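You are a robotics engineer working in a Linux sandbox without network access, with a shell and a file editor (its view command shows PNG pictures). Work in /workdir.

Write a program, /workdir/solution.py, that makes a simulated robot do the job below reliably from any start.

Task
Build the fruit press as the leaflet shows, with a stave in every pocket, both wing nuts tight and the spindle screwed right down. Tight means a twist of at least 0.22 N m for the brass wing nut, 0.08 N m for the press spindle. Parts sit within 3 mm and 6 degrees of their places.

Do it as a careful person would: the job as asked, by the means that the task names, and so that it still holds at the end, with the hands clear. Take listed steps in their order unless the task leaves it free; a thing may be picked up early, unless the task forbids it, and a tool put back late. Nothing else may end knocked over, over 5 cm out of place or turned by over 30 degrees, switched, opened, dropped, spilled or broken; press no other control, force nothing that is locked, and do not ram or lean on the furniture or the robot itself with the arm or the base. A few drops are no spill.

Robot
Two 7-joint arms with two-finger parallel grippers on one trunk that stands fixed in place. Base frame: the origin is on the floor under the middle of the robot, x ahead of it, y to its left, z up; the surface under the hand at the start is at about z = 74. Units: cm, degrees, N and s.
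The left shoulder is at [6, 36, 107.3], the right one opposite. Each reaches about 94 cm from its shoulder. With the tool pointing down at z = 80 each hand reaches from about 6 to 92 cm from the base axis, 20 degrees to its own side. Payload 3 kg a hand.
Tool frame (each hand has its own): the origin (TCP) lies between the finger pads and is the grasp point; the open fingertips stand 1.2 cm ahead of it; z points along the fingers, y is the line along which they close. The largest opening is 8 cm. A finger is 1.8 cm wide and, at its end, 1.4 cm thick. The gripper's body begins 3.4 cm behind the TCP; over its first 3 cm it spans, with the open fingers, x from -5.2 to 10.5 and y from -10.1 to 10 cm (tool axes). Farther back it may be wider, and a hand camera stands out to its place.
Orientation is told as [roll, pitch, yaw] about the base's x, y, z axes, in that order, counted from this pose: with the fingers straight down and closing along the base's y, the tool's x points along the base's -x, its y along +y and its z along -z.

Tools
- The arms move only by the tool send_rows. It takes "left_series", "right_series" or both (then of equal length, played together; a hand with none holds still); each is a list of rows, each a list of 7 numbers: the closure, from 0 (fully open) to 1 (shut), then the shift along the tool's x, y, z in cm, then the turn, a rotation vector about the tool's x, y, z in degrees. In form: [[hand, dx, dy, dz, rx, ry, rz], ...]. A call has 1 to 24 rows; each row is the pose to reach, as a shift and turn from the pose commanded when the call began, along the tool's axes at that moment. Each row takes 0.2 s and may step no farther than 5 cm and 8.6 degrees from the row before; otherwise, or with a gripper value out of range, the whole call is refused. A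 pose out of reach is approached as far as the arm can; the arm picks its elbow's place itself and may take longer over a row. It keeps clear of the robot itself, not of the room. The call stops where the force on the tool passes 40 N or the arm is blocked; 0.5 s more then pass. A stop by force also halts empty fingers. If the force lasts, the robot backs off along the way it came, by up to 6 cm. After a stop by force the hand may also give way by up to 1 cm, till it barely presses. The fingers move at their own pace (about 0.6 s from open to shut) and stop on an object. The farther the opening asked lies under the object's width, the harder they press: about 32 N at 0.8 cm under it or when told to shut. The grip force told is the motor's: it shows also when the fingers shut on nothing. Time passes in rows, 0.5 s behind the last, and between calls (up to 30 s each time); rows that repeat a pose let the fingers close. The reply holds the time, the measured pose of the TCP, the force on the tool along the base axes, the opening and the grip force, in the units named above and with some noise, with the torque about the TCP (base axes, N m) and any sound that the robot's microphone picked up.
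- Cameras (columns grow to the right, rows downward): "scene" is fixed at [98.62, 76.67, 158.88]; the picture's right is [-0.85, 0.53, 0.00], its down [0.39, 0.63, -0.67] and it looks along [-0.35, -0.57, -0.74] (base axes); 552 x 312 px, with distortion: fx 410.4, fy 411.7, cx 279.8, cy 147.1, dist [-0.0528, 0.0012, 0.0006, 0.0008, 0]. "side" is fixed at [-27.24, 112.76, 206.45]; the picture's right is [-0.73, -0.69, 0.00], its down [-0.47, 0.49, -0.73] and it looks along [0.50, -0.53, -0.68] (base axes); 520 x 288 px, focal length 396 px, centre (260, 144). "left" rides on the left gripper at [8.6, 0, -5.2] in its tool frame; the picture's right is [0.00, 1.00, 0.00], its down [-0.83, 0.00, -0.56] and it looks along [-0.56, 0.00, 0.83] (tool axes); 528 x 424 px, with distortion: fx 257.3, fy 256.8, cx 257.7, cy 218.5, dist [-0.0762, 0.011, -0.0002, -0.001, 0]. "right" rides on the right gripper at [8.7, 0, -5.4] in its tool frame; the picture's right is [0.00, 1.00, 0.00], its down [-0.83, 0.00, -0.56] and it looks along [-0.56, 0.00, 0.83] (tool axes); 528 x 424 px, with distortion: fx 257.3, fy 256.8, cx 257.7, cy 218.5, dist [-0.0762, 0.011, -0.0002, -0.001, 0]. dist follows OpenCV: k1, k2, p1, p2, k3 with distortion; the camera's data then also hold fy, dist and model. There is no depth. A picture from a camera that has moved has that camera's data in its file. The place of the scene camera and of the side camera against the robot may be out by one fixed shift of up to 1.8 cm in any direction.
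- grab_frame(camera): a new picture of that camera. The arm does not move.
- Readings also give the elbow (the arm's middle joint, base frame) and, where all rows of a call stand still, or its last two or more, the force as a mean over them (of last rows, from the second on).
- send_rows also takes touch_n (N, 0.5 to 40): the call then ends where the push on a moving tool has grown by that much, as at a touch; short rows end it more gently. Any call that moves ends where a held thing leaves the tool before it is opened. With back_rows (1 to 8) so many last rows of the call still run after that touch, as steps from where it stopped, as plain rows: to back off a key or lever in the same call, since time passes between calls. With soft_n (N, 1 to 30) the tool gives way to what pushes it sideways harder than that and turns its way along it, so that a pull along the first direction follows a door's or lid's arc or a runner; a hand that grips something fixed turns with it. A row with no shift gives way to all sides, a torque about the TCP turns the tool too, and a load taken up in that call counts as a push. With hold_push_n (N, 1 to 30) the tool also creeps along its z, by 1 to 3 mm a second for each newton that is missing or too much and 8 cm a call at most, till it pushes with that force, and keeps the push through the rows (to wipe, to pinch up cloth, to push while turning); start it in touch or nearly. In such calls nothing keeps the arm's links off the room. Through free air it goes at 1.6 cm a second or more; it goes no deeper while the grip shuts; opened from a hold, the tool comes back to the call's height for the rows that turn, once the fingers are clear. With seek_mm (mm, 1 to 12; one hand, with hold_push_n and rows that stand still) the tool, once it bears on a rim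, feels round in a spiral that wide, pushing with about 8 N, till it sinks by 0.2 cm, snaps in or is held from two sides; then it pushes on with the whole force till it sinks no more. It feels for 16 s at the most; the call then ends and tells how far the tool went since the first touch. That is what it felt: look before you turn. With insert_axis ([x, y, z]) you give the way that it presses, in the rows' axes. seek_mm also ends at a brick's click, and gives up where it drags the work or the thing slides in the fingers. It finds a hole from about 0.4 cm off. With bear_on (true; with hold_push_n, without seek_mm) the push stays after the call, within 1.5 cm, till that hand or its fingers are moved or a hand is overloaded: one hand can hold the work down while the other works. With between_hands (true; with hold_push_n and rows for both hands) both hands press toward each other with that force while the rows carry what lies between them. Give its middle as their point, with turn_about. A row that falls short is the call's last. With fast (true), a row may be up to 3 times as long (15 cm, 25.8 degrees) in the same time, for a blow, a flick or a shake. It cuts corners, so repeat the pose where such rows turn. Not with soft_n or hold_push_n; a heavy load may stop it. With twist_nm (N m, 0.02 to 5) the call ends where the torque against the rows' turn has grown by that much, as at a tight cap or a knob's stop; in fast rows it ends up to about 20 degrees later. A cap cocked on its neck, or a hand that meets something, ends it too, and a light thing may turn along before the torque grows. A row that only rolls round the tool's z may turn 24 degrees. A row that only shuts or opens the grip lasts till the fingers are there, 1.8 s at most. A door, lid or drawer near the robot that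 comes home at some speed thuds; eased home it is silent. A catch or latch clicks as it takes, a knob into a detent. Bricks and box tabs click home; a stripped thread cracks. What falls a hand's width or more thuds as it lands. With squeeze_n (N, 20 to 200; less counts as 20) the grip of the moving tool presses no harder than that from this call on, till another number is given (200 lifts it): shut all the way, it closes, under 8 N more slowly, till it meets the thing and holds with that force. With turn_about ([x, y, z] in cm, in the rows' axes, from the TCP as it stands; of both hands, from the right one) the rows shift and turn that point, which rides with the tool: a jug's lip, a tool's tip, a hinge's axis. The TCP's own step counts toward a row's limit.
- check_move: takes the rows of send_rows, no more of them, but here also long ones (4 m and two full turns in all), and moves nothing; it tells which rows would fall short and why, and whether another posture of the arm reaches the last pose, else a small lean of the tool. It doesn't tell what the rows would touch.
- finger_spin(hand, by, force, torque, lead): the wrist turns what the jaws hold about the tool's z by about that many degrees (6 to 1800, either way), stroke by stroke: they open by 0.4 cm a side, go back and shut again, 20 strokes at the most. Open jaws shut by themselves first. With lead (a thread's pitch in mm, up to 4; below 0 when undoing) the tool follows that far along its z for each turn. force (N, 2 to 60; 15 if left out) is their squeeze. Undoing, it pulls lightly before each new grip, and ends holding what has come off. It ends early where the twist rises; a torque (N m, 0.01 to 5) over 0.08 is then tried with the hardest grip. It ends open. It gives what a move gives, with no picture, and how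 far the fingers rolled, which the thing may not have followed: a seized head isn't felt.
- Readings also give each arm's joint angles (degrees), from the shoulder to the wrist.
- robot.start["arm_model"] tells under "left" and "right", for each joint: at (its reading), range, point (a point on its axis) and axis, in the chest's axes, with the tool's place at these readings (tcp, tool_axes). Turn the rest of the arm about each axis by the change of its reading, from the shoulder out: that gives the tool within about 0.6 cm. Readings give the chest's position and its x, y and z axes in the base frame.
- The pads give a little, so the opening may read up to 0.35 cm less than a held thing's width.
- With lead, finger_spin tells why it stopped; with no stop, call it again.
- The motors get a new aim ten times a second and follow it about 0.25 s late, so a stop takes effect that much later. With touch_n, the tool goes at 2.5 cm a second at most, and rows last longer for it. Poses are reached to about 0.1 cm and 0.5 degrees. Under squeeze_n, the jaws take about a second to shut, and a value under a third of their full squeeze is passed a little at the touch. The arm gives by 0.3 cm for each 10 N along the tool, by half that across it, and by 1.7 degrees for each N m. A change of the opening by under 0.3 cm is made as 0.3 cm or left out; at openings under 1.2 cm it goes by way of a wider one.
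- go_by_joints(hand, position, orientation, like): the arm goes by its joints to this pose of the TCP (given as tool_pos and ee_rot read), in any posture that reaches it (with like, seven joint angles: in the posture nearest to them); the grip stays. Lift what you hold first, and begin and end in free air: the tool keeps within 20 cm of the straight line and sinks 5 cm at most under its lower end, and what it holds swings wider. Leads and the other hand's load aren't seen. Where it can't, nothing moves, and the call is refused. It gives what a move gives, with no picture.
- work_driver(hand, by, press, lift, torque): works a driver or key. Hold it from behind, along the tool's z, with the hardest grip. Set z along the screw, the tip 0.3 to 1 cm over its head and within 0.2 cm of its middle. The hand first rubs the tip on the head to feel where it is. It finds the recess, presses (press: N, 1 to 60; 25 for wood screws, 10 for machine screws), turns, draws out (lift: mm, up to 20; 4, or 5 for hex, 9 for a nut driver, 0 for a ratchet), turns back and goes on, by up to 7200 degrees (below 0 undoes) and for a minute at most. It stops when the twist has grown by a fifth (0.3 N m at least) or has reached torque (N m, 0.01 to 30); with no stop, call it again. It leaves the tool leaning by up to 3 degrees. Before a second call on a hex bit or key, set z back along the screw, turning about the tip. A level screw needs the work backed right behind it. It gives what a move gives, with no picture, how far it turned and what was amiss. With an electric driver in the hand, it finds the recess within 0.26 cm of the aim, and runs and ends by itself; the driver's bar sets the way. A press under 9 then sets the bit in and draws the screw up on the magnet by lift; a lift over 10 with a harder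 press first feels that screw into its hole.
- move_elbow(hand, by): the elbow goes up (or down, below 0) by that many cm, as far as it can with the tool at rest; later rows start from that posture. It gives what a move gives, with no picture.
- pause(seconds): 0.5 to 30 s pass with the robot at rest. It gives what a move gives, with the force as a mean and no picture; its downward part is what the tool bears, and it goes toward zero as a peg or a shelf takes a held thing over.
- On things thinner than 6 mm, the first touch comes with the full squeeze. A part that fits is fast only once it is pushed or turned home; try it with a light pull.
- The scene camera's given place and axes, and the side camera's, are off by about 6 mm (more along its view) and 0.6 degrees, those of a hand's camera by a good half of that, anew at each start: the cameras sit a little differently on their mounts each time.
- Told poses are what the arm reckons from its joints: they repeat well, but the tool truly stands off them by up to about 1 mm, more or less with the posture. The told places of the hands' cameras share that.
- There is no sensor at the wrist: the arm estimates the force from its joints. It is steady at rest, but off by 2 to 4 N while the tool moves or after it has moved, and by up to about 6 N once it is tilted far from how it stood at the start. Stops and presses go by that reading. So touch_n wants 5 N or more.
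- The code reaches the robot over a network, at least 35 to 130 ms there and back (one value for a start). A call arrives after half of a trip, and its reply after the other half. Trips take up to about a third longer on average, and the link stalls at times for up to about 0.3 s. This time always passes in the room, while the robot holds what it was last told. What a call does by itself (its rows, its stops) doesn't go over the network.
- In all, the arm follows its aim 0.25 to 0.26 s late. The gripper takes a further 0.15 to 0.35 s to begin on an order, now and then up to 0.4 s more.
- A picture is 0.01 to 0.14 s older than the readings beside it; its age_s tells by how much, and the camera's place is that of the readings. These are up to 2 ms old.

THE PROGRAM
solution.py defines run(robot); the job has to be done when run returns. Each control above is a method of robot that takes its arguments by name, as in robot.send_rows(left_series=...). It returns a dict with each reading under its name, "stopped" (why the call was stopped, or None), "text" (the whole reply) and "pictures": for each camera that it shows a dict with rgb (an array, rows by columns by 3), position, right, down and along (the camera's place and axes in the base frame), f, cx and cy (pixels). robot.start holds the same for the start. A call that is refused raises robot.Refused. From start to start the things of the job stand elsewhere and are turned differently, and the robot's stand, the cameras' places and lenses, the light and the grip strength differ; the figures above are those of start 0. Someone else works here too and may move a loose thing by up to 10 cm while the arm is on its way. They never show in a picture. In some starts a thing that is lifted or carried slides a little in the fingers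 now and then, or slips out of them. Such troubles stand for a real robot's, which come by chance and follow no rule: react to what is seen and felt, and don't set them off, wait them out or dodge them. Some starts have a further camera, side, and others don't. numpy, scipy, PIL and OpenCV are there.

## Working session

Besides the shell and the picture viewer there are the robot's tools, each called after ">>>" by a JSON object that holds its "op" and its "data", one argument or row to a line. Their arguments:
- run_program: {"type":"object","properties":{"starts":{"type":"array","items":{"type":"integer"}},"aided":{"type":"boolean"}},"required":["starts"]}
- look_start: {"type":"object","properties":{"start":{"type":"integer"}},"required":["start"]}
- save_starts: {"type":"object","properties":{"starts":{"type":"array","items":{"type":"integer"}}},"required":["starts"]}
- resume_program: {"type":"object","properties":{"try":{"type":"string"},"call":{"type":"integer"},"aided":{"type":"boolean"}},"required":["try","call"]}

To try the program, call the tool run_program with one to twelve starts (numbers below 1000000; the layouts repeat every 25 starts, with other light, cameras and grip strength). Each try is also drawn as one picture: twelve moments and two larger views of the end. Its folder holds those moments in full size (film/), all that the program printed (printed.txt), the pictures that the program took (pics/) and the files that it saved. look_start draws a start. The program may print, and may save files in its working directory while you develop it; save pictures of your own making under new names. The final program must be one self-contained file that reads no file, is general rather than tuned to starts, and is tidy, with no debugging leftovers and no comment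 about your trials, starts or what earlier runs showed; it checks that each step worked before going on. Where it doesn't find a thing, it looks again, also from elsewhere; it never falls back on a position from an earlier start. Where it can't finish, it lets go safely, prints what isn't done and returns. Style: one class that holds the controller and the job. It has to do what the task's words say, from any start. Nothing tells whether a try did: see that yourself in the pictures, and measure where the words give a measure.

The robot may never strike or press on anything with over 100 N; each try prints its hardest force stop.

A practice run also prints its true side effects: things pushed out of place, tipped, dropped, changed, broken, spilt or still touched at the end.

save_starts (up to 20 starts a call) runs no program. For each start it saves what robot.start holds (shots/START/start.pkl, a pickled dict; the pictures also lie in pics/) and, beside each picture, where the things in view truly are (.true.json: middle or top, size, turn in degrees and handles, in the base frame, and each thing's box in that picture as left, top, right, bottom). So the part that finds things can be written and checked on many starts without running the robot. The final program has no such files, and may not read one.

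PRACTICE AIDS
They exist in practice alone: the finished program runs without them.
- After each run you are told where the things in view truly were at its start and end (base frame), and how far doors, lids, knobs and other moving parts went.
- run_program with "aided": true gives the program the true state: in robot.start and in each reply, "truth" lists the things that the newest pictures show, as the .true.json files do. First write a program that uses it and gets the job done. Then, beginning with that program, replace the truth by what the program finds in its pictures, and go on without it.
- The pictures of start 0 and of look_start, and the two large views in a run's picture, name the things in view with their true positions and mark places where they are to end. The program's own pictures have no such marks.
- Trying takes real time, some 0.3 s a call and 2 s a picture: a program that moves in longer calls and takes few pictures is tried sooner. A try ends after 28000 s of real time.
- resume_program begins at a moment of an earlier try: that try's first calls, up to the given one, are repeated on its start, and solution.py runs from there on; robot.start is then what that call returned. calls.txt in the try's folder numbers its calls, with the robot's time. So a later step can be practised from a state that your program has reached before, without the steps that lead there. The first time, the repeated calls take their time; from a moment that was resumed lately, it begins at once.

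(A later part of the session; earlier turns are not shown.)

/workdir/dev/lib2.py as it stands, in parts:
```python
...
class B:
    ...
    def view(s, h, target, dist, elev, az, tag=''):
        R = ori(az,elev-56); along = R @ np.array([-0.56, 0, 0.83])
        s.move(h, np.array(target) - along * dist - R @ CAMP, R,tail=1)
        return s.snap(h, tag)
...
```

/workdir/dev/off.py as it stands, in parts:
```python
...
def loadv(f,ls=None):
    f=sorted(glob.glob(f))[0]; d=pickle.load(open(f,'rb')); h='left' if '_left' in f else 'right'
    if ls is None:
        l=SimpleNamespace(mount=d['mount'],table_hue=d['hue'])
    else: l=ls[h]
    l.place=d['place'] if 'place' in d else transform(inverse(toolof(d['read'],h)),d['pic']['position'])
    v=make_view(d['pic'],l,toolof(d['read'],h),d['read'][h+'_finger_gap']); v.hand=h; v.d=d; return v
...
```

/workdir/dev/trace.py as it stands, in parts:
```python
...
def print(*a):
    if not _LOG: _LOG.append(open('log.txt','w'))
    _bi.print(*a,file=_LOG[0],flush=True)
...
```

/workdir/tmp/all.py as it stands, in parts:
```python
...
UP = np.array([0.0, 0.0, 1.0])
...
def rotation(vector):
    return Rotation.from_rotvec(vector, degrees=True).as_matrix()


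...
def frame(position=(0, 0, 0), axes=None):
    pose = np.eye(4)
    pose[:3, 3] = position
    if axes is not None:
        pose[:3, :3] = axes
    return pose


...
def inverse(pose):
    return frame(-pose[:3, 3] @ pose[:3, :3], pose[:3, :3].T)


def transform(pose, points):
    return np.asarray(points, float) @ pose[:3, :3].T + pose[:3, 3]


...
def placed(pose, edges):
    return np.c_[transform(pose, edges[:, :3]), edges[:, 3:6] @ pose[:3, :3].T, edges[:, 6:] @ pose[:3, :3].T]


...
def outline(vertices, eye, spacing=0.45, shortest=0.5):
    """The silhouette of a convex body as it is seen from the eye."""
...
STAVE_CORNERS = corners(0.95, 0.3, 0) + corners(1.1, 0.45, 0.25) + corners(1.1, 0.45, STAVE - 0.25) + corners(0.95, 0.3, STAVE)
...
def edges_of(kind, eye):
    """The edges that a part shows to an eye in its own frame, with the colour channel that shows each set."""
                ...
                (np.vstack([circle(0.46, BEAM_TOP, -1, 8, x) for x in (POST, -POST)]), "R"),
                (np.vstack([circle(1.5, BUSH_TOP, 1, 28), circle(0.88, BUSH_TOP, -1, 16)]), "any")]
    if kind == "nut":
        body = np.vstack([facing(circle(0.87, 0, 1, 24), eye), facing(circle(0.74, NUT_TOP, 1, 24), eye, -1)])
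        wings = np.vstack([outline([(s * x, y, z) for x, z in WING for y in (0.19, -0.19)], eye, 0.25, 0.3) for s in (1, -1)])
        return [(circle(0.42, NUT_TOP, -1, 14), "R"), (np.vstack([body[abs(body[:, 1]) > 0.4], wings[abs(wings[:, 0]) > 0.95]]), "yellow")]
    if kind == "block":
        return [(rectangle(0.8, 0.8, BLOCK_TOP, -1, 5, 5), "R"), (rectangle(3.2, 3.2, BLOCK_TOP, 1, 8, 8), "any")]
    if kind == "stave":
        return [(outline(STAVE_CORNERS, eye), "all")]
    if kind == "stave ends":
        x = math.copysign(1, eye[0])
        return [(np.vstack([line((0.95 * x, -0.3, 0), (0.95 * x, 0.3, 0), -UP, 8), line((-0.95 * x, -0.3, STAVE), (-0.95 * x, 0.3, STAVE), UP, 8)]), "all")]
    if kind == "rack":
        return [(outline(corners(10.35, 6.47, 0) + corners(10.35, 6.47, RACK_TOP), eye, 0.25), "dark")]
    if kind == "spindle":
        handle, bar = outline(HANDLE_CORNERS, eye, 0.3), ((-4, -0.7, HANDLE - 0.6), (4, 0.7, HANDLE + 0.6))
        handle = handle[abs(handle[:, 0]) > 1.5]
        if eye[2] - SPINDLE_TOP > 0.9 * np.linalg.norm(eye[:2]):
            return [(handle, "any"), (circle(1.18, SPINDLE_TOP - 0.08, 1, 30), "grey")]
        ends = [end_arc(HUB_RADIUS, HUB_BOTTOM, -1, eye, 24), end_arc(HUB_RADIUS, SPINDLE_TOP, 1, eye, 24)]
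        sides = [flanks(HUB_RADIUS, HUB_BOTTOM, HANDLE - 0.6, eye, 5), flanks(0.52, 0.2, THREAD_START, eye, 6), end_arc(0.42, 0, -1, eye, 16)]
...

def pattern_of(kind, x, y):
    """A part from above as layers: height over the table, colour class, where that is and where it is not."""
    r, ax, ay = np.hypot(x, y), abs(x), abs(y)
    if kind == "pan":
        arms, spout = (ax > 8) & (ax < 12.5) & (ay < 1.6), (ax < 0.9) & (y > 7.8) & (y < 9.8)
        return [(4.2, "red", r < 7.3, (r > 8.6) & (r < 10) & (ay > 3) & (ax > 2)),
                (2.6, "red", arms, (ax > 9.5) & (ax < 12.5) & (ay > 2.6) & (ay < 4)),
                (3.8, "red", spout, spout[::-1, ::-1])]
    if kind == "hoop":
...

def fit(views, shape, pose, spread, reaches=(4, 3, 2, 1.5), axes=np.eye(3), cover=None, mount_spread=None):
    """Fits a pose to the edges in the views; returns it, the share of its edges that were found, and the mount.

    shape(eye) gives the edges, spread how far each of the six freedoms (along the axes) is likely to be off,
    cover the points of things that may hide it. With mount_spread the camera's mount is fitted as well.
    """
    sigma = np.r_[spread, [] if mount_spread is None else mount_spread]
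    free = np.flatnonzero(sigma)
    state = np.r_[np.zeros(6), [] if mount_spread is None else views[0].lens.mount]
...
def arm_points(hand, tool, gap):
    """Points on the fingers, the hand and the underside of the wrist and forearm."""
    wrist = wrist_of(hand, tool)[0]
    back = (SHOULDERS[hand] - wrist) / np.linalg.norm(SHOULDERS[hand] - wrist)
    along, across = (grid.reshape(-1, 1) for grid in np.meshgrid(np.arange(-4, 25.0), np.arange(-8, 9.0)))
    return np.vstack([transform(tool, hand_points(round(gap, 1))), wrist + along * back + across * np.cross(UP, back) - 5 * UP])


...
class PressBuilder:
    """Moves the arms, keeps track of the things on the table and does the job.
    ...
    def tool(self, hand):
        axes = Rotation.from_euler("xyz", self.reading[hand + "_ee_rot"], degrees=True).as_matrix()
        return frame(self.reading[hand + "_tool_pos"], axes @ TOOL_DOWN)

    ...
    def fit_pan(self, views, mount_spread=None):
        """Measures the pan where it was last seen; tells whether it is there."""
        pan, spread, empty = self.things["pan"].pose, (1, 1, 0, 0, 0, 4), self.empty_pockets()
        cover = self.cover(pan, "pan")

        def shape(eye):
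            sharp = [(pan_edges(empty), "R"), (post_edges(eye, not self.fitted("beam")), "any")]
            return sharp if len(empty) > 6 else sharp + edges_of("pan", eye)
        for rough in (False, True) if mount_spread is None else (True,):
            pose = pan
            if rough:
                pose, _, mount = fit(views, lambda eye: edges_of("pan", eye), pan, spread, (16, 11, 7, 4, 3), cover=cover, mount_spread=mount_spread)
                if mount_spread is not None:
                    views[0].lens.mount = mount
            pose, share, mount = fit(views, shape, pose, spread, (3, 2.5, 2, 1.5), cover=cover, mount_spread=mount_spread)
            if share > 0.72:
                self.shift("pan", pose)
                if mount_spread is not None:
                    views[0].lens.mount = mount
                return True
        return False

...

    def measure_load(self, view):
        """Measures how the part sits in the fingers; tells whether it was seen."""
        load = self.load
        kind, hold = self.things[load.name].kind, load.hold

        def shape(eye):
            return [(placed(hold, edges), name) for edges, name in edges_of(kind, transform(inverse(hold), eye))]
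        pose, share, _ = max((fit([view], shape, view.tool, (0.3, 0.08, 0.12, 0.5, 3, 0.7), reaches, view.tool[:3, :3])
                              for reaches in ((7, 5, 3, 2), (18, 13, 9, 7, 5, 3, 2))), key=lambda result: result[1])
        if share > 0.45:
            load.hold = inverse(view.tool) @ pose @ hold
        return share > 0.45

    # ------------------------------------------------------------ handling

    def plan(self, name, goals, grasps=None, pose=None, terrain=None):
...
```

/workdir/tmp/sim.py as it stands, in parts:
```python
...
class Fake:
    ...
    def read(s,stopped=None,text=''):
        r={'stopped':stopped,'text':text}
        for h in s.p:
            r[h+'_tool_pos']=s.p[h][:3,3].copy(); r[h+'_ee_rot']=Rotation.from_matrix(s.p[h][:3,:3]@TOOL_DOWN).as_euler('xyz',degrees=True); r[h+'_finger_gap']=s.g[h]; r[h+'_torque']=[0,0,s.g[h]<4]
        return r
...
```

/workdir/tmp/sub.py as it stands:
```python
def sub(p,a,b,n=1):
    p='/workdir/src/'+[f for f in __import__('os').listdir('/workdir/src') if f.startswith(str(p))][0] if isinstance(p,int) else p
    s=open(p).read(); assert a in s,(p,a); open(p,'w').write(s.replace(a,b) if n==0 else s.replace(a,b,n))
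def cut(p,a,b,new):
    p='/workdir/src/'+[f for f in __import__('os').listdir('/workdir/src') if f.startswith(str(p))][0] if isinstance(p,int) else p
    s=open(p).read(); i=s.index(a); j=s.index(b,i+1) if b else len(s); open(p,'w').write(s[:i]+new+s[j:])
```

```bash
cd /workdir; cat src/8_*.py src/9_*.py; cat dev/trace.py dev/x4.py; cat tmp/sim.py
```

```text
    # ------------------------------------------------------------ the job

    def pan_room(self, pose, terrain):
        outline = SOLIDS["pan"][SOLIDS["pan"][:, 2] == 0][::6]
        points = transform(pose, outline)
        return terrain.distance[cells(points)].min(), points[:, 0].min() - self.front

    def workplace(self, cleared=()):
        """The easiest slide of the pan to where the left hand reaches every pocket, the right hand both posts, and the
        loose parts can still be taken; those named are to be cleared out of its way. None if there is no such slide."""
        pan, others, with_pan = self.things["pan"].pose, self.terrain("pan", *cleared), self.terrain(*cleared)

        def cost(pose):
            posts = transform(pose, [(POST, 0, 0), (-POST, 0, 0)])
            right = np.linalg.norm((posts - SHOULDERS["right"])[:, :2], axis=1).max()
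            left = np.linalg.norm((pose[:3, 3] - SHOULDERS["left"])[:2]) + POCKET_RADIUS
            room, edge = self.pan_room(pose, others)
            if max(right, left) > 78.5 or edge < 0.5:
                return math.inf
            return (0.4 * max(0, right - 73) ** 2 + 0.4 * max(0, left - 73) ** 2 + 0.5 * max(0, 6 - room) ** 2 + max(0, 3 - edge) ** 2
                    + 0.25 * apart(pose, pan) + abs(wrapped(yaw_of(pose) - yaw_of(pan))) / 20 + 3 * (pose is not pan))

        goals = [pan] + [nudged(pan, np.r_[dx, dy, 0, 0, 0, turn])
                         for dx in range(-26, 5, 2) for dy in range(-16, 13, 2) for turn in range(-90, 91, 15)]
        costs, tight = np.array([cost(goal) for goal in goals]), min(1.5, self.pan_room(pan, others)[0] - 0.2)
        holds = [(grasp.cost + awkwardness(hand, pan @ grasp.tool, grasp.opening, with_pan), hand, grasp)
                 for hand in SHOULDERS for grasp in grasps_of("pan")]
        holds = sorted((hold for hold in holds if hold[0] < math.inf), key=lambda hold: hold[0])
        loose = [name for name in SEATS if not self.things[name].carrier and name not in cleared and self.takeable(name, self.terrain("pan", name))]
        for k in np.argsort(costs)[:min(400, (costs < 40).sum())]:
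            way = [between(pan, goals[k], share) for share in np.linspace(0, 1, 16)]
            if min(self.pan_room(pose, others)[0] for pose in way) < tight:
                continue
            hold = next((hold for hold in holds if all(awkwardness(hold[1], pose @ hold[2].tool, 6.0, others) < 5 for pose in way[::3])), None)
            if k and not hold:
                continue
            moved = SimpleNamespace(kind="pan", pose=goals[k])
            blocked = next((name for name in loose if not self.takeable(name, terrain_of(self.known("pan", name, *cleared) + [moved]))), None)
            if not blocked:
                return SimpleNamespace(hold=hold if k else None, goal=goals[k], way=way, cost=costs[k])
            loose.sort(key=lambda name: name != blocked)
        return None

    def draw_pan_in(self):
        """Pulls the pan by the near side of its wall, when it is too far off for a hand to get in between its posts."""
        pan, others, with_pan, pulls = self.things["pan"].pose, self.terrain("pan"), self.terrain(), []
        for angle in range(15, 360, 30):
            goal = pan @ frame(5 * heading(angle))
            for hand in SHOULDERS:
                for yaw in (angle + 90, angle - 90):
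                    grasp = SimpleNamespace(tool=tool_at(6.0 * heading(angle) + (PAN_RIM - 0.05) * UP, yaw), opening=5.0)
                    cost = awkwardness(hand, pan @ grasp.tool, grasp.opening, with_pan) + max(0.0, 3 - self.pan_room(goal, others)[0])
                    pulls.append((cost - slack(hand, goal @ grasp.tool) / 4, hand, grasp, goal))
        cost, hand, grasp, goal = min(pulls, key=lambda pull: pull[0])
        if cost == math.inf:
            raise RuntimeError("the pan can't be reached")
        self.slide_pan(hand, grasp, goal, 0.0)

    def place_pan(self):
        """Takes the pan towards its workplace; tells whether it stood there already."""
        if not self.takeable("pan", self.terrain()):
            self.draw_pan_in()
        plan = self.workplace()
        if plan is None or plan.cost > 20:
            small = ("first nut", "second nut", "spindle")
            plan = self.workplace(small) or plan
            if plan is None:
                raise RuntimeError("there is no place for the pan that both hands reach")
            swept = [SimpleNamespace(kind="pan", pose=pose) for pose in plan.way]
            distance = terrain_of(swept).distance
            for name in small:
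                if distance[cells(transform(self.things[name].pose, SOLIDS[self.things[name].kind]))].min() < 4:
                    self.calibrate("right")
                    if not self.bring_near(name, None, None, terrain_of(self.known(name) + swept)):
                        raise RuntimeError(f"the {name} is in the pan's way")
        if plan.hold:
            self.slide_pan(*plan.hold[1:], plan.goal, 8.0)
        return not plan.hold

    def slide_pan(self, hand, grasp, goal, opening):
        """Slides the pan with the fingers spread in its well or shut on its wall, taking much of its weight off the table."""
        pan = self.things["pan"]
        self.opening[hand] = 8.0
        self.travel(hand, raised(pan.pose @ grasp.tool, 13))
        if not self.fit_pan([self.look(hand)], (0.3, 0.3, 0.7, 0.3, 0.3, 0.3)):
            self.lose("pan", "the pan is not where it was seen")
        self.opening[hand] = grasp.opening
        self.settle(hand, raised(pan.pose @ grasp.tool, 12))
        self.move(hand, raised(pan.pose @ grasp.tool, 3))
        if self.lower(hand, pan.pose @ grasp.tool, 10, 0.5) > 0.3:
            self.move(hand, raised(self.aim[hand], 12))
            self.lose("pan", "the hand met something above the pan")
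        self.grip(hand, opening)
        self.move(hand, raised(self.aim[hand], 0.6), 0.3, free=False)
        steps = math.ceil(max(apart(pan.pose, goal) / 0.8, abs(wrapped(yaw_of(goal) - yaw_of(pan.pose))) / 3))
        hold = inverse(pan.pose) @ self.aim[hand]
        self.follow(hand, [between(pan.pose, goal, k / steps) @ hold for k in range(1, steps + 1)], free=False)
        self.move(hand, raised(self.aim[hand], -0.6), 0.3, free=False)
        moved = self.tool(hand) @ inverse(grasp.tool)
        self.shift("pan", upright(*moved[:2, 3], TABLE, yaw_of(moved)))
        self.grip(hand, grasp.opening)
        self.move(hand, raised(self.aim[hand], 13))
        self.find("pan")

    def prepare_pan(self):
        """Slides the pan into reach, calibrates the cameras on it and measures the crowded things anew."""
        for _ in range(3):
            if self.place_pan():
                break
        for hand in SHOULDERS:
            self.calibrate(hand)
        for name in ("block", "first nut", "second nut", "spindle"):
            if not self.inspect(name, 2):
                self.find(name)

    def seats(self, name):
        return [self.things["pan"].pose @ seat for seat in SEATS[name]]

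    def terrain_at(self, name):
        """The table as it will be at a part's turn, with the parts before it in the press and the spindle in its block."""
        before = list(SEATS)[:list(SEATS).index(name)]
        things = self.known(name, *before) + [SimpleNamespace(kind=self.things[part].kind, pose=self.seats(part)[0]) for part in before]
        if name != "spindle" and lean_of(self.things["spindle"].pose) > 45:
            things += [SimpleNamespace(kind="spindle", pose=pose) for pose in self.block_seats(HUB_BOTTOM)[:12:2]]
        return terrain_of(things)

    def block_seats(self, depth):
        return [self.things["block"].pose @ upright(z=BLOCK_TOP - depth, yaw=yaw) for yaw in range(0, 360, 15)]

    def lay_out(self):
        """While there is still room, moves each part that the growing press would box in, and stands the spindle up."""
        self.put_back()
        for name in 2 * ("first nut", "second nut", "spindle") + ("beam", "plate", "hoop"):
            thing, later = self.things[name], self.terrain_at(name)
            plan = self.plan(name, self.seats(name), fitting_grasps(thing.kind), terrain=later)
            if plan or thing.kind not in ("nut", "spindle") and self.takeable(name, later):
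                continue
            if name != "spindle":
                self.bring_near(name, self.seats(name), fitting_grasps(thing.kind), later)
            elif self.takeable(name, self.terrain(name)):
                self.stand_spindle(later)

    def stand_spindle(self, later):
        """Stands the spindle in its block so that it can later be taken by its top; its handle slides down the open fingers."""
        block, depth = self.things["block"], 2.0
        goals = [goal for goal, rest in zip(self.block_seats(depth), self.block_seats(HUB_BOTTOM))
                 if self.plan("spindle", self.seats("spindle"), fitting_grasps("spindle"), rest, later)]
        seat = inverse(block.pose) @ self.fetch("spindle", goals)
        hand = self.load.hand
        for x, y in SEARCH:
            self.present("block", seat, depth + 3)
            if self.insert(block.pose @ seat @ upright(0.15 * x, 0.15 * y), depth, 6):
                self.load = None
                self.note("spindle", "spindle", raised(block.pose @ seat, depth - HUB_BOTTOM), "block")
                self.grip(hand, 5.0)
                if lean_of(self.aim[hand]) > 10:
                    self.move(hand, frame(-4.5 * heading(bearing(self.aim[hand][:3, 2]))) @ self.aim[hand], 0.4)
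                self.move(hand, raised(self.aim[hand], 6))
                if not self.inspect("spindle", 2):
                    self.lose("spindle", "the spindle does not stand in its block")
                return
        raise RuntimeError("the spindle does not go into its block")

    def fit_part(self, name):
        """Fetches a part, lowers it into its seat and lets go; where it lands on a rim, it tries a little aside."""
        pan, kind = self.things["pan"], self.things[name].kind
        height, depth, force = {"drain": (5, PAN_RIM - PAN_FLOOR, 8), "stave": (14, PAN_RIM - PAN_FLOOR, 8), "hoop": (7, HOOP_LIP, 8),
                                "plate": (12, 7.0, 8), "beam": (6, POST_TIP - POST_SHOULDER, 12)}[kind]
        seat = inverse(pan.pose) @ self.fetch(name, self.seats(name), fitting_grasps(kind))
        aside = (0, -8, 0) if kind == "beam" else 3 / POCKET_RADIUS * seat[:3, 3] * (1, 1, 0)
        for x, y in SEARCH:
            self.present("pan", seat, height, aside)
            if self.insert(pan.pose @ seat @ upright(0.12 * x, 0.12 * y), depth, force):
                self.let_go()
                return self.note(name, kind, pan.pose @ seat, "pan")
        raise RuntimeError(f"the {name} does not go in")

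    def fasten(self, name):
        if name == "spindle":
            if not self.load and lean_of(self.things[name].pose) > 45:
                self.stand_spindle(self.terrain(name))
            self.screw_down(name, self.start_thread(name, THREAD_DEPTH), POST_SHOULDER + BUSH_TOP - HUB_BOTTOM, 0.175, 2.4, 0.2)
        else:
            self.screw_down(name, self.start_thread(name, 0.8), POST_SHOULDER + BEAM_TOP, 0.125, 0, 0.42)

    def start_thread(self, name, depth):
        """Sets a threaded part on its mate and turns it under a light push, till a light pull shows that it has caught."""
        thing, pan, start = self.things[name], self.things["pan"], SEATS[name][0]
        self.fetch(name, self.seats(name), fitting_grasps(thing.kind))
        hand = self.load.hand
        seat = start @ upright(yaw=140 - wrist_of(hand, pan.pose @ start @ inverse(self.load.hold))[1])
        for x, y in SEARCH:
            self.present("pan", seat, depth + 3.5)
            if not self.insert(pan.pose @ seat @ upright(0.12 * x, 0.12 * y), depth, 6):
                continue
            self.roll(hand, 250, 15, hold_push_n=5)
            self.aim[hand] = self.tool(hand)
            self.send(hand, [np.eye(4)] * 2)
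            if self.move(hand, raised(self.aim[hand], 1.0), 0.1, free=False, touch_n=9):
                caught, self.load = self.tool(hand) @ self.load.hold, None
                self.note(name, thing.kind, pan.pose @ start @ upright(yaw=yaw_of(caught) - yaw_of(pan.pose)), "pan")
                return hand
            self.move(hand, raised(self.aim[hand], depth + 1), 0.5, free=False)
        raise RuntimeError(f"the thread of the {name} does not catch")

    def screw_down(self, name, hand, seat, pitch, rise, twist):
        """Turns a part half a turn at a time till it holds the twist; between strokes the fingers rise over its handle.

        The twist that it holds is what the reading drops by when the fingers open with the arm at rest.
        """
        thing = self.things[name]
        grasp = grasps_of(thing.kind)[0]
        for _ in range(30):
            stroke = 20 + (wrist_of(hand, thing.pose @ grasp.tool)[1] - STROKE_END - 20) % 180
            self.grip(hand, 4.5)
            if rise:
                self.move(hand, raised(self.aim[hand], rise))
            self.roll(hand, wrist_of(hand, self.aim[hand])[1] - STROKE_END - stroke)
            self.settle(hand, tool_at(transform(thing.pose, grasp.tool[:3, 3]), yaw_of(self.aim[hand])), within=0.08)
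            if abs(self.grip(hand, 0) - grasp.width + 0.1) > 0.4:
                raise RuntimeError(f"the fingers missed the {name}")
            snug = self.roll(hand, stroke, 10, twist_nm=0.33)
            sunk = pitch * (stroke + STROKE_END - wrist_of(hand, self.tool(hand))[1]) / 360
            thing.pose = upright(*thing.pose[:2, 3], max(TABLE + seat, thing.pose[2, 3] - sunk), yaw_of(self.tool(hand)))
            for _ in range(5 * snug):
                self.roll(hand, 6, 2)
                held = self.reading[hand + "_torque"][2]
                self.grip(hand, 4.5)
                thing.pose = upright(*thing.pose[:3, 3], yaw_of(self.tool(hand)))
                if held - self.reading[hand + "_torque"][2] > twist:
                    return self.move(hand, raised(self.aim[hand], 5))
                self.grip(hand, 0)
        raise RuntimeError(f"the {name} does not get tight")

    def attempt(self, step, *arguments):
        """Does a step; after a mishap it finds again what was lost and starts the step anew. Tells whether it worked."""
        for tries in range(6):
            try:
                for thing in list(self.things.values()):
                    if thing.lost:
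                        self.find(thing.name)
                if tries % 3 == 2:
                    self.put_back()
                step(*arguments)
                return True
            except (RuntimeError, self.robot.Refused) as trouble:
                print(f"Trouble: {trouble}.")
        return False

    def withdraw(self):
        self.put_back()
        for hand in SHOULDERS:
            self.park(hand)

    def build(self):
        ready = all(self.attempt(step) for step in (self.survey, self.prepare_pan, self.lay_out))
        undone = list(SEATS)
        while ready and undone and self.attempt(self.fasten if self.things[undone[0]].kind in ("nut", "spindle") else self.fit_part, undone[0]):
            print(f"The {undone.pop(0)} is in place.")
        self.attempt(self.withdraw)
        print(f"Not done: {', '.join(undone)}." if undone else "The press is built.")


def run(robot):
    PressBuilder(robot).build()

# ======== dev only: tracing
import pickle as _pk, time as _time, traceback as _tb
np.set_printoptions(precision=2,suppress=True,linewidth=170)
def _x(p): return None if p is None else np.r_[p[:3,3],yaw_of(p),lean_of(p)].round(2)
_N=[0]; _C=[0]
import builtins as _bi
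_LOG=[]
def print(*a):
    if not _LOG: _LOG.append(open('log.txt','w'))
    _bi.print(*a,file=_LOG[0],flush=True)
class _Rob:
    def __init__(s,r): s._r=r; s.start=r.start; s.Refused=r.Refused; s.pic=None; s.truth=None
    def __getattr__(s,n):
        f=getattr(s._r,n)
        def g(**k):
            o=f(**k); _C[0]+=1
            if n=='grab_frame': s.pic=o['pictures'][k['camera']]; s.truth=o.get('truth')
            ex=[x for x in o['text'].split('\n') if not x.startswith(('left_','right_','clock','chest','left joints','right joints','stops so far'))]
            if n not in('grab_frame','check_move') and ex and not('touch_n' in k and len(ex)==1 and 'as much as was asked' in ex[0]): print('      !!',_C[0],n,[e[:260] for e in ex])
            return o
        return g
def _wrap(name,fmt):
    f=getattr(PressBuilder,name,None)
    if f is None: return
    def g(s,*a,**k):
        r=f(s,*a,**k); print(fmt(s,r,*a,**k)); return r
    setattr(PressBuilder,name,g)
_look=PressBuilder.look
def _lk(s,hand):
    v=_look(s,hand); _N[0]+=1
    _pk.dump({'pic':s.robot.pic,'read':{k:x for k,x in s.reading.items() if k!='pictures'},'truth':s.robot.truth,'mount':s.lens[hand].mount,'place':s.lens[hand].place,'hue':s.lens[hand].table_hue,'things':s.things,'load':s.load,'front':s.front},open(f'v{_N[0]:03d}_{hand}.pkl','wb'))
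    return v
PressBuilder.look=_lk
_fit=fit
def fit(*a,**k):
    r=_fit(*a,**k); print(f'     v{_N[0]} fit share {r[1]:.2f} moved',r[0][:3,3]-a[2][:3,3],rotvec(r[0]@inverse(a[2])),'' if r[2] is None else r[2]); return r
def _st(s,h): l=s.reading; return f"c{_C[0]} t{l['clock']} {h[0]} {_x(s.tool(h))} F{l.get(h+'_mean force',l[h+'_contact_force'])} M{l[h+'_torque']} gap {l[h+'_finger_gap']}"
_wrap('lower',lambda s,r,h,p,*a,**k:f"    lower left {r:.2f} err {s.tool(h)[:2,3]-p[:2,3]} {rotvec(s.tool(h)@inverse(p))} "+_st(s,h)+(' stop' if s.reading['stopped'] else ''))
_wrap('take',lambda s,r,n,p:f"  took {n} cost {p.cost:.1f} at {_x(s.things[n].pose)} "+_st(s,p.hand))
_wrap('measure_load',lambda s,r,v:f"    hold {s.load.hold[:3,3]} {rotvec(s.load.hold@frame(axes=TOOL_DOWN))}")
_wrap('fit_pan',lambda s,r,*a:f"    pan {r} {_x(s.things['pan'].pose)}")
def _save(b,tag): _pk.dump({k:v for k,v in b.__dict__.items() if k not in('robot','reading')},open(f'state_{tag}.pkl','wb')); print('== STATE',tag,'after call',_C[0])
def _truth(b,w=''):
    for t in b.robot.grab_frame(camera='scene').get('truth') or []:
        if w in t['name']: print('   T',t['name'],t['centre'],t['yaw'],t['tilt'],t['foot_top_z'])
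def _load(robot,path):
    b=PressBuilder.__new__(PressBuilder); b.robot=_Rob(robot); b.reading=robot.start; b.__dict__.update(_pk.load(open(path,'rb')))
    for t in b.things.values():
        if not hasattr(t,'carrier'): t.carrier='pan' if t.fitted else 'rack' if t.kind=='stave' else None
    return b
_wrap('roll',lambda s,r,h,a,*x,**k:f"    roll {a:.0f} -> {wrist_of(h,s.tool(h))[1]:.0f} "+_st(s,h)+(' STOP' if r else ''))
_att=PressBuilder.attempt
def _attempt(s,step,*a):
    print('=====',step.__name__,a,'c',_C[0],'t',s.reading['clock'],'v',_N[0])
    r=_att(s,step,*a); _save(s,step.__name__+''.join(a).replace(' ','')); return r
PressBuilder.attempt=_attempt
def _end():
    _LOG[0].flush()
    L=open('log.txt').read().split('\n')
    for l in L:
        if l.startswith(('Trouble','Not done','The press','Traceback')): _bi.print(l[:150])
def run(robot):
    try: PressBuilder(_Rob(robot)).build()
    except Exception: print(_tb.format_exc())
    _end()
# kinematic dry run of the planning: sim.py N.. (states tmp/stN.pkl); N+100*k = jittered copy
exec(open('dev/off.py').read())
V='-v' in sys.argv
class Fake:
    class Refused(Exception): pass
    def __init__(s):
        s.p={'left':tool_at((44.3,36.5,103),0),'right':tool_at((48.4,-3.5,102),0)}; s.g={'left':8.,'right':8.}; s.width=0; s.n=0; s.notes=[]; s.start=s.read(); s.b=None
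        s.start['pictures']={h:{'position':transform(s.p[h],CAMERA)} for h in s.p}
    def read(s,stopped=None,text=''):
        r={'stopped':stopped,'text':text}
        for h in s.p:
            r[h+'_tool_pos']=s.p[h][:3,3].copy(); r[h+'_ee_rot']=Rotation.from_matrix(s.p[h][:3,:3]@TOOL_DOWN).as_euler('xyz',degrees=True); r[h+'_finger_gap']=s.g[h]; r[h+'_torque']=[0,0,s.g[h]<4]
        return r
    def send_rows(s,**k):
        h='left' if 'left_series' in k else 'right'; p0=s.p[h]; s.n+=1
        for r in k[h+'_series']:
            q=p0@frame(r[1:4],rotation(r[4:7])); s.g[h]=8*(1-r[0]) if r[0]<1 else s.width-.1
            w_,r_=wrist_of(h,q); sl=WRIST_REACH-np.linalg.norm(w_-SHOULDERS[h]) if abs(r_)<162 else -99
            if sl<-1.0:
                s.notes.append(f'REACH {h} {xyz(q)} {sl:.1f} w{wrist_of(h,q)[1]:.0f}'); return s.read(None,'out of reach')
            s.p[h]=q
        return s.read('x' if k.get('touch_n')==9 or 'twist_nm' in k else None)
def sim(i):
    R=Fake(); b=PressBuilder(R); b.front,th=pickle.load(open(f'tmp/st{i%100}.pkl','rb')); log=[]
    if i>=100:
        rg=np.random.default_rng(i)
        for n in th:
            if th[n].kind in('stave','leaflet','rack'): continue
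            for _ in range(20):
                q=nudged(th[n].pose,np.r_[rg.normal(0,1,2),0,0,0,rg.normal(0,12)]); T=terrain_of([t for m,t in th.items() if m!=n]); P=transform(q,SOLIDS[th[n].kind])
                if (T.slim[cells(P)]<=np.maximum(P[:,2],TABLE)+.01).all() and transform(q,SOLIDS[th[n].kind].mean(0))[0]>b.front+1.5: th[n].pose=q; break
    b.survey=lambda:setattr(b,'things',th); b.find=lambda *a:None; ac=np.concatenate([transform(t.pose,SOLIDS[t.kind])[:,1] for t in th.values()]); b.sides=ac.min()-2,ac.max()+2
    b.look=lambda h:1; b.measure=lambda *a:True; b.measure_load=lambda v:True; b.fit_pan=lambda *a:True
    tk=b.take
    def take(n,p):
        R.width=p.grasp.width; tk(n,p)
        if V or b.things[n].kind!='stave' or p.cost>4.2: log.append(f"{n[:6]}:{p.hand[0]}{lean_of(b.things[n].pose@p.grasp.tool):.0f}/{p.cost:.1f}")
    b.screw_down=lambda n,h,*a:b.grip(h,4.5)
    dp=b.draw_pan_in; b.draw_pan_in=lambda:(log.append('PULL'),dp())
    b.take=take; sd=b.set_down
    def set_down(g): log.append(f'>({g[0,3]:.0f},{g[1,3]:.0f})'); sd(g)
    b.set_down=set_down; wp=b.workplace
    def workplace(c=()):
        r=wp(c); log.append('pan NONE' if r is None else f"pan {r.hold and r.hold[1][0]}/{r.cost:.0f} {(r.goal-b.things['pan'].pose)[:2,3].round(0)} {wrapped(yaw_of(r.goal)-yaw_of(b.things['pan'].pose)):.0f}"); return r
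    b.workplace=workplace; la=b.look_at; cnt=[0,0]
    out=[]; globals()['print']=lambda *a:out.append(a[0]) if 'in place' not in a[0] else 0
    t=time.time()
    try: b.build()
    finally: del globals()['print']
    print(i,f'{time.time()-t:.0f}s c{R.n}',' '.join(log),'|',list(dict.fromkeys(out)),R.notes[:3],flush=True); return b
if __name__=='__main__':
    for i in [int(a) for a in sys.argv[1:] if a[0]!='-']: b=sim(i)
```

```bash
cd /workdir; cat tmp/t3.py; cat dev/off.py; cat tmp/sub.py; cat tmp/mv.py; for i in 5 6 7; do grep -n -i -E "Trouble|left the tool|thud" runs/034_start$i/log.txt | head -12; done
```

```text
exec(open('dev/off.py').read())
res=[];ims=[]
for f in sorted(glob.glob('runs/034_start*/v*.pkl')):
    d=pickle.load(open(f,'rb'))
    if not d['load'] or not d['load'].name.startswith('stave'): continue
    v=loadv(f); hold=d['load'].hold
    sh=lambda k:(lambda eye:[(placed(hold,e),n) for e,n in edges_of(k,transform(inverse(hold),eye))])
    p,s0,_=fit([v],sh('stave ends'),v.tool,(0.4,0,0.25,0,1,0),(16,8,4,2),v.tool[:3,:3])
    p,s,_=fit([v],lambda e:sh('stave')(e)+sh('stave ends')(e),p,(0.1,0.08,0.1,0.5,0.5,0.7),(4,3,2),v.tool[:3,:3])
    H=inverse(v.tool)@p@hold; res.append(np.r_[s0,s,H[:3,3]-hold[:3,3],H[2,3],int(f.split('start')[1].split('/')[0]),int(f.split('/v')[1][:3])])
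    ims.append(draw(v,lambda e:sh('stave')(e)+sh('stave ends')(e),p,2,36)[::-1,::-1])
a=np.array(res); print(np.percentile(a[:,:2],[0,3,10,50],axis=0).round(2).T,'mean',a[:,2:6].mean(0),'sd',a[:,2:6].std(0))
I=list(np.argsort(-abs(a[:,2:5]-np.median(a[:,2:5],0)).max(1))[:8])+list(np.argsort(a[:,0]+a[:,1])[:4])
for i in I: print(a[i])
tile([ims[i] for i in I],12,'tmp/a.png')
# offline helpers
import glob,pickle,json,sys,time
import os
_src=''.join(open(_f).read() for _f in sorted(glob.glob('/workdir/src/[0-9]*.py'))); _fn=f'/workdir/tmp/all.py'; open(_fn,'w').write(_src); exec(compile(_src,_fn,'exec'))
np.set_printoptions(precision=3,suppress=True,linewidth=170)
def toolof(r,h): return frame(r[h+'_tool_pos'],Rotation.from_euler('xyz',r[h+'_ee_rot'],degrees=True).as_matrix()@TOOL_DOWN)
def lenses(): return {h:SimpleNamespace(mount=np.zeros(6),table_hue=np.zeros(2)) for h in ('left','right')}
def loadv(f,ls=None):
    f=sorted(glob.glob(f))[0]; d=pickle.load(open(f,'rb')); h='left' if '_left' in f else 'right'
    if ls is None:
        l=SimpleNamespace(mount=d['mount'],table_hue=d['hue'])
    else: l=ls[h]
    l.place=d['place'] if 'place' in d else transform(inverse(toolof(d['read'],h)),d['pic']['position'])
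    v=make_view(d['pic'],l,toolof(d['read'],h),d['read'][h+'_finger_gap']); v.hand=h; v.d=d; return v
def tile(ims,cols,out):
    H=max(i.shape[0] for i in ims); W=max(i.shape[1] for i in ims)
    ims=[cv2.copyMakeBorder(i,0,H-i.shape[0],0,W-i.shape[1],0) for i in ims]
    while len(ims)%cols: ims.append(np.zeros_like(ims[0]))
    cv2.imwrite(out,np.vstack([np.hstack(ims[k:k+cols]) for k in range(0,len(ims),cols)]))
def draw(v,shape,pose,sc=3,pad=25,hidden=None):
    im=cv2.resize(v.rgb[:,:,::-1].astype(np.uint8),None,fx=sc,fy=sc,interpolation=cv2.INTER_CUBIC); U=[]; eye=camera_pose(v)[:3,3]
    for E,ch in shape(transform(inverse(pose),eye)):
        P=transform(pose,E[:,:3]); px=project(v,P); ok=in_sight(v,px)
        if hidden: ok&=~hidden(P,eye)
        uv=(px+0.5)*sc-0.5; U.append(uv[ok])
        for u,o in zip(uv,ok): cv2.circle(im,(int(round(u[0])),int(round(u[1]))),1,(0,255,0) if o else (255,0,0),-1)
    U=np.vstack(U)
    if not len(U): return im[:50,:50]
    lo=np.maximum(U.min(0)-pad,0).astype(int); hi=(U.max(0)+pad).astype(int)
    return im[lo[1]:hi[1],lo[0]:hi[0]]
def xyz(p): return np.r_[p[:3,3],yaw_of(p),lean_of(p)].round(2)
def sub(p,a,b,n=1):
    p='/workdir/src/'+[f for f in __import__('os').listdir('/workdir/src') if f.startswith(str(p))][0] if isinstance(p,int) else p
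    s=open(p).read(); assert a in s,(p,a); open(p,'w').write(s.replace(a,b) if n==0 else s.replace(a,b,n))
def cut(p,a,b,new):
    p='/workdir/src/'+[f for f in __import__('os').listdir('/workdir/src') if f.startswith(str(p))][0] if isinstance(p,int) else p
    s=open(p).read(); i=s.index(a); j=s.index(b,i+1) if b else len(s); open(p,'w').write(s[:i]+new+s[j:])
# mv.py cols run:n,n,.. run:n,..  tile hand pictures from several runs
import sys,glob,pickle,numpy as np,cv2
exec(open('/workdir/dev/off.py').read())
ims=[]
for a in sys.argv[2:]:
    r,ns=a.split(':')
    for n in ns.split(','):
        f=glob.glob(f'/workdir/runs/{r}/v{int(n):03d}*.pkl')[0]
        im=np.ascontiguousarray(pickle.load(open(f,'rb'))['pic']['rgb'][::-1,::-1,::-1]); cv2.putText(im,r[9:]+' '+f.split('/')[-1][:6],(5,415),0,.7,(0,255,255),2); ims.append(im)
tile(ims,int(sys.argv[1]),'/workdir/tmp/a.png')
293:      !! 510 send_rows ['heard: thud', 'stopped in row 5 (right hand): the held thing left the tool; the commanded pose is now the measured one']
294:Trouble: the second nut slipped out of the fingers.
306:      !! 539 send_rows ['stopped in row 4 (right hand): the held thing left the tool; the commanded pose is now the measured one']
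307:Trouble: the second nut slipped out of the fingers.
319:Trouble: the second nut is nowhere to be seen.
332:Trouble: the second nut is nowhere to be seen.
345:Trouble: the second nut is nowhere to be seen.
358:Trouble: the second nut is nowhere to be seen.
373:Trouble: the second nut is nowhere to be seen.
385:Trouble: the second nut is nowhere to be seen.
397:Trouble: the second nut is nowhere to be seen.
410:Trouble: the second nut is nowhere to be seen.
97:      !! 236 send_rows ['stopped in row 4 (left hand): the held thing left the tool; the commanded pose is now the measured one']
98:Trouble: the stave 4 slipped out of the fingers.
21:Trouble: the pan is not where it was seen.
84:      !! 197 send_rows ['stopped in row 5 (left hand): the held thing left the tool; the commanded pose is now the measured one']
85:Trouble: the drain slipped out of the fingers.
89:      !! 214 send_rows ['stopped in row 4 (left hand): the held thing left the tool; the commanded pose is now the measured one']
90:Trouble: the drain slipped out of the fingers.
106:      !! 248 send_rows ['stopped in row 4 (left hand): the held thing left the tool; the commanded pose is now the measured one']
107:Trouble: the stave 1 slipped out of the fingers.
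```

```bash
cd /workdir; sed -n 286,310p runs/034_start5/log.txt | cut -c1-220; echo; sed -n 505,512p runs/034_start5/calls.txt | cut -c1-260; echo; sed -n 530,540p runs/034_start5/calls.txt | cut -c1-260; echo;  sed -n 194,198p runs/034_start7/calls.txt | cut -c1-260; sed -n 211,215p runs/034_start7/calls.txt | cut -c1-260; sed -n 245,249p runs/034_start7/calls.txt | cut -c1-260; grep -n "hold" runs/034_start7/log.txt | head; grep -n "hold" runs/034_start6/log.txt | head
```

```text
    roll 6 -> -8 c498 t802.4 l [ 61.69  13.46  90.23 -75.4    0.2 ] F[-2.5, -0.8, 1.2] M[0.17, -0.17, 0.38] gap 1.55
== STATE fastenfirstnut after call 500
The first nut is in place.
===== fasten ('second nut',) c 500 t 804.5 v 68
     v69 fit share 0.84 moved [-0.02 -0.    0.  ] [0.   0.   0.24] 
    lower left 0.00 err [ 0.01 -0.02] [ 0.    0.   -0.01] c506 t816.5 r [ 52.27 -28.89  75.45  80.4    0.  ] F[-1.2, 0.7, 1.4] M[-0.14, -0.05, 0.06] gap 3.17
  took second nut cost 2.0 at [ 52.26 -28.87  74.    80.41   0.  ] c509 t819.9 r [ 52.27 -28.84  77.96  80.4    0.  ] F[-0.7, 0.7, 0.3] M[-0.14, -0.01, -0.12] gap 1.6
      !! 510 send_rows ['heard: thud', 'stopped in row 5 (right hand): the held thing left the tool; the commanded pose is now the measured one']
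Trouble: the second nut slipped out of the fingers.
     v72 fit share 1.00 moved [0.15 0.08 0.  ] [ 0.    0.   -1.86] 
     v73 fit share 0.94 moved [-0.04  0.03  0.  ] [ 0.    0.   -0.41] 
    lower left -0.03 err [-0.04  0.  ] [ 0.08 -0.12 -0.13] c524 t844.6 r [ 45.58 -28.    75.42  80.1    0.14] F[-0.7, 0.7, 1.8] M[0.07, -0.11, 0.04] gap 3.15
  took second nut cost 2.0 at [ 45.62 -28.    74.    80.23   0.  ] c527 t848.0 r [ 45.67 -28.05  77.96  80.1    0.14] F[-0.6, -0.1, 0.3] M[-0.01, -0.15, -0.13] gap 1.6
     v74 fit share 0.61 moved [ 0.04  0.02 -0.01] [-0.16  0.64 -0.84] 
     v74 fit share 0.51 moved [0.12 0.37 0.25] [ 3.09 -2.95  4.5 ] 
    hold [0.01 0.01 1.44] [ 0.36 -0.37  0.71]
     v74 fit share 0.86 moved [0.01 0.   0.  ] [0.   0.   0.03] 
    pan True [50.88 11.46 74.   10.55  0.  ]
    lower left 0.31 err [-0.04  0.01] [ 0.15 -0.02  0.21] c535 t861.7 r [  40.      9.45   90.8  -120.7     0.58] F[1.0, 0.9, 1.2] M[-0.03, 0.2, 0.04] gap 1.6 stop
    roll 250 -> -109 c536 t865.7 r [ 40.03   9.47  90.74 -11.2    0.28] F[-1.2, 0.4, 5.9] M[-0.08, 0.06, 0.13] gap 1.6
      !! 539 send_rows ['stopped in row 4 (right hand): the held thing left the tool; the commanded pose is now the measured one']
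Trouble: the second nut slipped out of the fingers.
     v77 fit share 0.00 moved [0. 0. 0.] [0. 0. 0.] 
     v78 fit share 0.00 moved [0. 0. 0.] [0. 0. 0.] 
     v79 fit share 0.00 moved [0. 0. 0.] [0. 0. 0.] 

505 814.7 s send_rows
506 816.5 s send_rows
507 817.3 s send_rows
508 818.5 s send_rows
509 819.9 s send_rows
510 821.4 s send_rows
511 825.5 s send_rows
512 826.3 s send_rows

530 856.0 s send_rows
531 856.1 s grab_frame
532 858.0 s send_rows
533 858.9 s send_rows
534 859.6 s send_rows
535 861.7 s send_rows
536 865.7 s send_rows
537 866.7 s send_rows
538 869.3 s send_rows
539 870.4 s send_rows
540 873.7 s send_rows

194 326.8 s send_rows
195 327.9 s send_rows
196 329.3 s send_rows
197 331.0 s send_rows
198 334.6 s send_rows
211 352.9 s send_rows
212 353.7 s send_rows
213 355.6 s send_rows
214 357.2 s send_rows
215 360.6 s send_rows
245 402.4 s send_rows
246 403.1 s send_rows
247 404.5 s send_rows
248 405.8 s send_rows
249 409.8 s send_rows
70:    hold [3.18 0.01 2.88] [-40.2   39.94 -83.36]
97:    hold [ 0.05 -0.    2.09] [  0.17  -0.38 -45.1 ]
52:    hold [-0.05  0.02  2.05] [-0.5  -0.25 90.  ]
64:    hold [-0.06 -0.    8.71] [  -1.04   -0.35 -179.91]
76:    hold [-0.06 -0.07  8.75] [  0.81  -0.62 179.88]
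88:    hold [-0.02 -0.01  8.72] [  0.65   0.05 179.78]
```

```bash
cd /workdir; cp -r src /workdir/tmp/src_034; cat > tmp/e1.py <<'EOF'
exec(open('tmp/sub.py').read())
cut(2,'    if kind == "stave ends":','    if kind == "rack":','''    if kind == "stave tip":
        edges = outline(STAVE_CORNERS, eye, 0.08)
        return [(edges[edges[:, 2] < 0.05], "all")]
''')
sub(3,'''def fit(views, shape, pose, spread, reaches=(4, 3, 2, 1.5), axes=np.eye(3), cover=None, mount_spread=None):''',
'''def fit(views, shape, pose, spread, reaches=(4, 3, 2, 1.5), axes=np.eye(3), cover=None, mount_spread=None):''')
cut(6,'    def measure_load(self, view):',None,'''    def measure_load(self, view):
        """Measures how the part sits in the fingers; tells whether it was seen."""
        load, axes = self.load, view.tool[:3, :3]
        kind, hold, spread = self.things[load.name].kind, load.hold, (0.3, 0.08, 0.12, 0.5, 3, 0.7)
        if kind == "stave":
            pose = fit([view], shape_of("stave tip", hold), view.tool, (0.4, 0, 0.05, 0, 3, 0), (16, 8, 4, 2), axes)[0]
            pose, share, _ = fit([view], shape_of("held stave", hold), pose, (0.05, 0.08, 0.03, 0.5, 0.3, 0.7), (4, 3, 2), axes)
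        else:
            near, far = (fit([view], shape_of(kind, hold), view.tool, spread, reaches, axes) for reaches in ((7, 5, 3, 2), (18, 13, 9, 7, 5, 3, 2)))
            pose, share, _ = far if far[1] > near[1] + 0.08 else near
        if share > 0.45:
            load.hold = inverse(view.tool) @ pose @ hold
        return share > 0.45

''')
sub(2,'''    if kind == "stave":
        return [(outline(STAVE_CORNERS, eye), "all")]
''','''    if kind == "stave":
        return [(outline(STAVE_CORNERS, eye), "yellow")]
    if kind == "held stave":
        return [(outline(STAVE_CORNERS, eye), "all")] + edges_of("stave tip", eye)
''')
sub(2,'''def pattern_of(kind, x, y):''','''def shape_of(kind, pose=np.eye(4)):
    """A function that gives the edges of a part at a pose for any eye."""
    return lambda eye: [(placed(pose, edges), name) for edges, name in edges_of(kind, transform(inverse(pose), eye))]


def pattern_of(kind, x, y):''')
sub(6,'''
        def shape(eye):
            return [(placed(inverse(hub), edges), name) for edges, name in edges_of("spindle", transform(hub, eye))]
        pose, share, _ = max((fit(views, shape, thing''','''        shape = shape_of("spindle", inverse(hub))
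        pose, share, _ = max((fit(views, shape, thing''')
sub(6,'fit(views, lambda eye: edges_of("pan", eye), pan,','fit(views, shape_of("pan"), pan,')
sub(4,"across * np.cross(UP, back) - 5 * UP]","across * np.cross(UP, back) - 8.5 * UP]")
EOF
python3 tmp/e1.py; cat > tmp/t3.py <<'EOF'
exec(open('dev/off.py').read())
res=[];ims=[]
for f in sorted(glob.glob('runs/034_start*/v*.pkl')):
    d=pickle.load(open(f,'rb'))
    if not d['load'] or not d['load'].name.startswith('stave'): continue
    v=loadv(f); hold=d['load'].hold; b=PressBuilder.__new__(PressBuilder); b.things=d['things']; b.load=d['load']
    ok=b.measure_load(v); H=b.load.hold; out=[]
    for dx in (-.7,.7):   # the stave turned in the fingers
        b.load.hold=frame(axes=rotation((0,dx/8.7*57,0)))@hold; b.measure_load(v); out.append(b.load.hold[0,3]-H[0,3])
    res.append(np.r_[ok,H[:3,3]-hold[:3,3],out,int(f.split('start')[1].split('/')[0]),int(f.split('/v')[1][:3])])
a=np.array(res); print(len(a),'ok',a[:,0].mean(),'mean',a[:,1:6].mean(0),'sd',a[:,1:6].std(0),'max',abs(a[:,1:6]).max(0))
for i in np.argsort(-abs(a[:,1:6]-np.median(a[:,1:6],0)).max(1))[:6]: print(a[i])
EOF
python3 tmp/t3.py; (python3 tmp/sim.py $(seq 0 12) > tmp/s1.txt & python3 tmp/sim.py $(seq 13 20) 22 23 24 > tmp/s2.txt; wait); cat tmp/s1.txt tmp/s2.txt | cut -c1-330
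```

```text
116 ok 1.0 mean [-0.037 -0.009 -0.01  -0.547  0.204] sd [0.066 0.041 0.024 0.058 0.272] max [0.26  0.097 0.076 0.715 0.87 ]
[ 1.    -0.021 -0.02  -0.03  -0.639  0.87   9.    45.   ]
[ 1.    -0.191 -0.014  0.    -0.387  0.734  1.    74.   ]
[ 1.    -0.162  0.003 -0.042 -0.448  0.719  8.    69.   ]
[ 1.    -0.179 -0.045 -0.039 -0.482  0.665  4.    63.   ]
[ 1.    -0.085  0.01  -0.004 -0.615  0.641  3.    57.   ]
[ 1.    -0.142 -0.049 -0.015 -0.512  0.632  1.    66.   ]
13 12s c336 pan l/5 [-6. -2.] 0 pan None/1 [0. 0.] 0 spindl:r0/2.6 >(71,-34) spindl:r40/1.0 drain:r36/4.8 >(54,-54) drain:r0/1.8 hoop:r0/1.9 plate:l32/3.6 >(54,22) plate:l0/1.8 beam:r0/0.1 first :r0/1.4 second:r0/2.6 spindl:r0/0.1 | ['The press is built.'] []
14 11s c343 PULL pan l/21 [-16.   4.] 45 pan l/9 [-14.  -2.] 45 spindl:r0/0.9 >(58,-45) pan None/0 [0. 0.] 0 spindl:r40/0.7 drain:l0/2.2 hoop:r0/2.3 plate:l22/2.7 >(80,38) plate:l0/1.8 beam:r0/0.2 first :r0/2.7 second:r0/1.5 spindl:r0/0.2 | ['The press is built.'] []
15 7s c313 pan l/6 [-4. -4.] -30 pan None/0 [0. 0.] 0 spindl:r0/3.0 >(67,-39) spindl:r40/0.8 drain:l0/1.7 hoop:r0/2.4 plate:l0/1.8 beam:r0/0.2 first :r0/2.6 second:r0/1.4 spindl:r0/0.3 | ['The press is built.'] []
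16 8s c296 pan r/4 [-4.  0.] 0 pan None/0 [0. 0.] 0 drain:l30/4.6 >(54,21) drain:l0/1.8 hoop:r0/2.1 plate:l0/2.7 beam:r0/0.0 first :r0/1.6 second:r0/1.5 spindl:r0/1.4 | ['The press is built.'] []
17 7s c326 pan l/12 [-8. -2.] -45 pan None/5 [0. 0.] 0 second:r0/1.6 >(51,-25) spindl:r0/3.2 >(84,-21) spindl:r40/2.2 drain:l0/2.2 hoop:r12/2.7 plate:l0/1.8 beam:r0/0.7 first :r0/1.5 second:r0/3.1 spindl:r0/0.7 | ['The press is built.'] []
18 10s c320 pan l/6 [-4.  0.] 0 pan None/2 [0. 0.] 0 spindl:r12/1.7 >(56,-61) spindl:r40/0.7 drain:l12/2.9 hoop:r0/2.7 plate:l12/1.5 >(79,36) plate:l0/1.8 beam:r22/2.3 first :r0/1.4 second:r0/2.5 spindl:r0/0.1 | ['The press is built.'] []
19 7s c311 pan l/9 [-12.  -6.] -45 pan None/1 [0. 0.] 0 spindl:r0/3.4 >(66,-37) spindl:r40/0.7 drain:l0/1.8 hoop:r0/2.9 plate:l0/1.8 beam:r0/0.1 first :r0/2.2 second:r0/1.5 spindl:r0/1.8 | ['The press is built.'] []
20 13s c66 pan l/8 [-2. -6.] 60 pan None/0 [0. 0.] 0 second:r0/0.6 >(73,-27) spindl:r40/2.4 | ["Trouble: the drain can't be reached.", 'Not done: drain, stave 1, stave 2, stave 3, stave 4, stave 5, stave 6, stave 7, stave 8, stave 9, stave 10, stave 11, stave 12, hoop, plate, beam, first nut, second nut, spindle.'] []
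22 7s c317 pan l/12 [-6. -4.] -60 pan None/4 [0. 0.] 0 spindl:r0/3.5 >(72,-25) spindl:r40/1.4 drain:l12/3.1 hoop:r0/2.8 plate:l0/1.8 beam:r0/1.3 first :r0/3.8 second:r0/1.5 spindl:l0/0.9 | ['The press is built.'] []
23 7s c313 pan r/7 [-2.  0.] 0 pan None/4 [0. 0.] 0 spindl:r0/2.5 >(54,-9) spindl:r40/0.8 drain:l0/1.8 hoop:r0/2.1 plate:l0/1.8 beam:r0/0.0 first :r0/1.5 second:r0/2.5 spindl:r0/0.1 | ['The press is built.'] []
24 5s c39 pan l/6 [-10.  -2.] 0 pan None/0 [0. 0.] 0 | ["Trouble: the spindle can't be reached.", 'Not done: drain, stave 1, stave 2, stave 3, stave 4, stave 5, stave 6, stave 7, stave 8, stave 9, stave 10, stave 11, stave 12, hoop, plate, beam, first nut, second nut, spindle.'] []Traceback (most recent call last):
  File "/workdir/tmp/sim.py", line 52, in <module>
    for i in [int(a) for a in sys.argv[1:] if a[0]!='-']: b=sim(i)
                                                            ~~~^^^
  File "/workdir/tmp/sim.py", line 24, in sim
    R=Fake(); b=PressBuilder(R); b.front,th=pickle.load(open(f'tmp/st{i%100}.pkl','rb')); log=[]
                                                        ~~~~^^^^^^^^^^^^^^^^^^^^^^^^^^^
FileNotFoundError: [Errno 2] No such file or directory: 'tmp/st0.pkl'
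```

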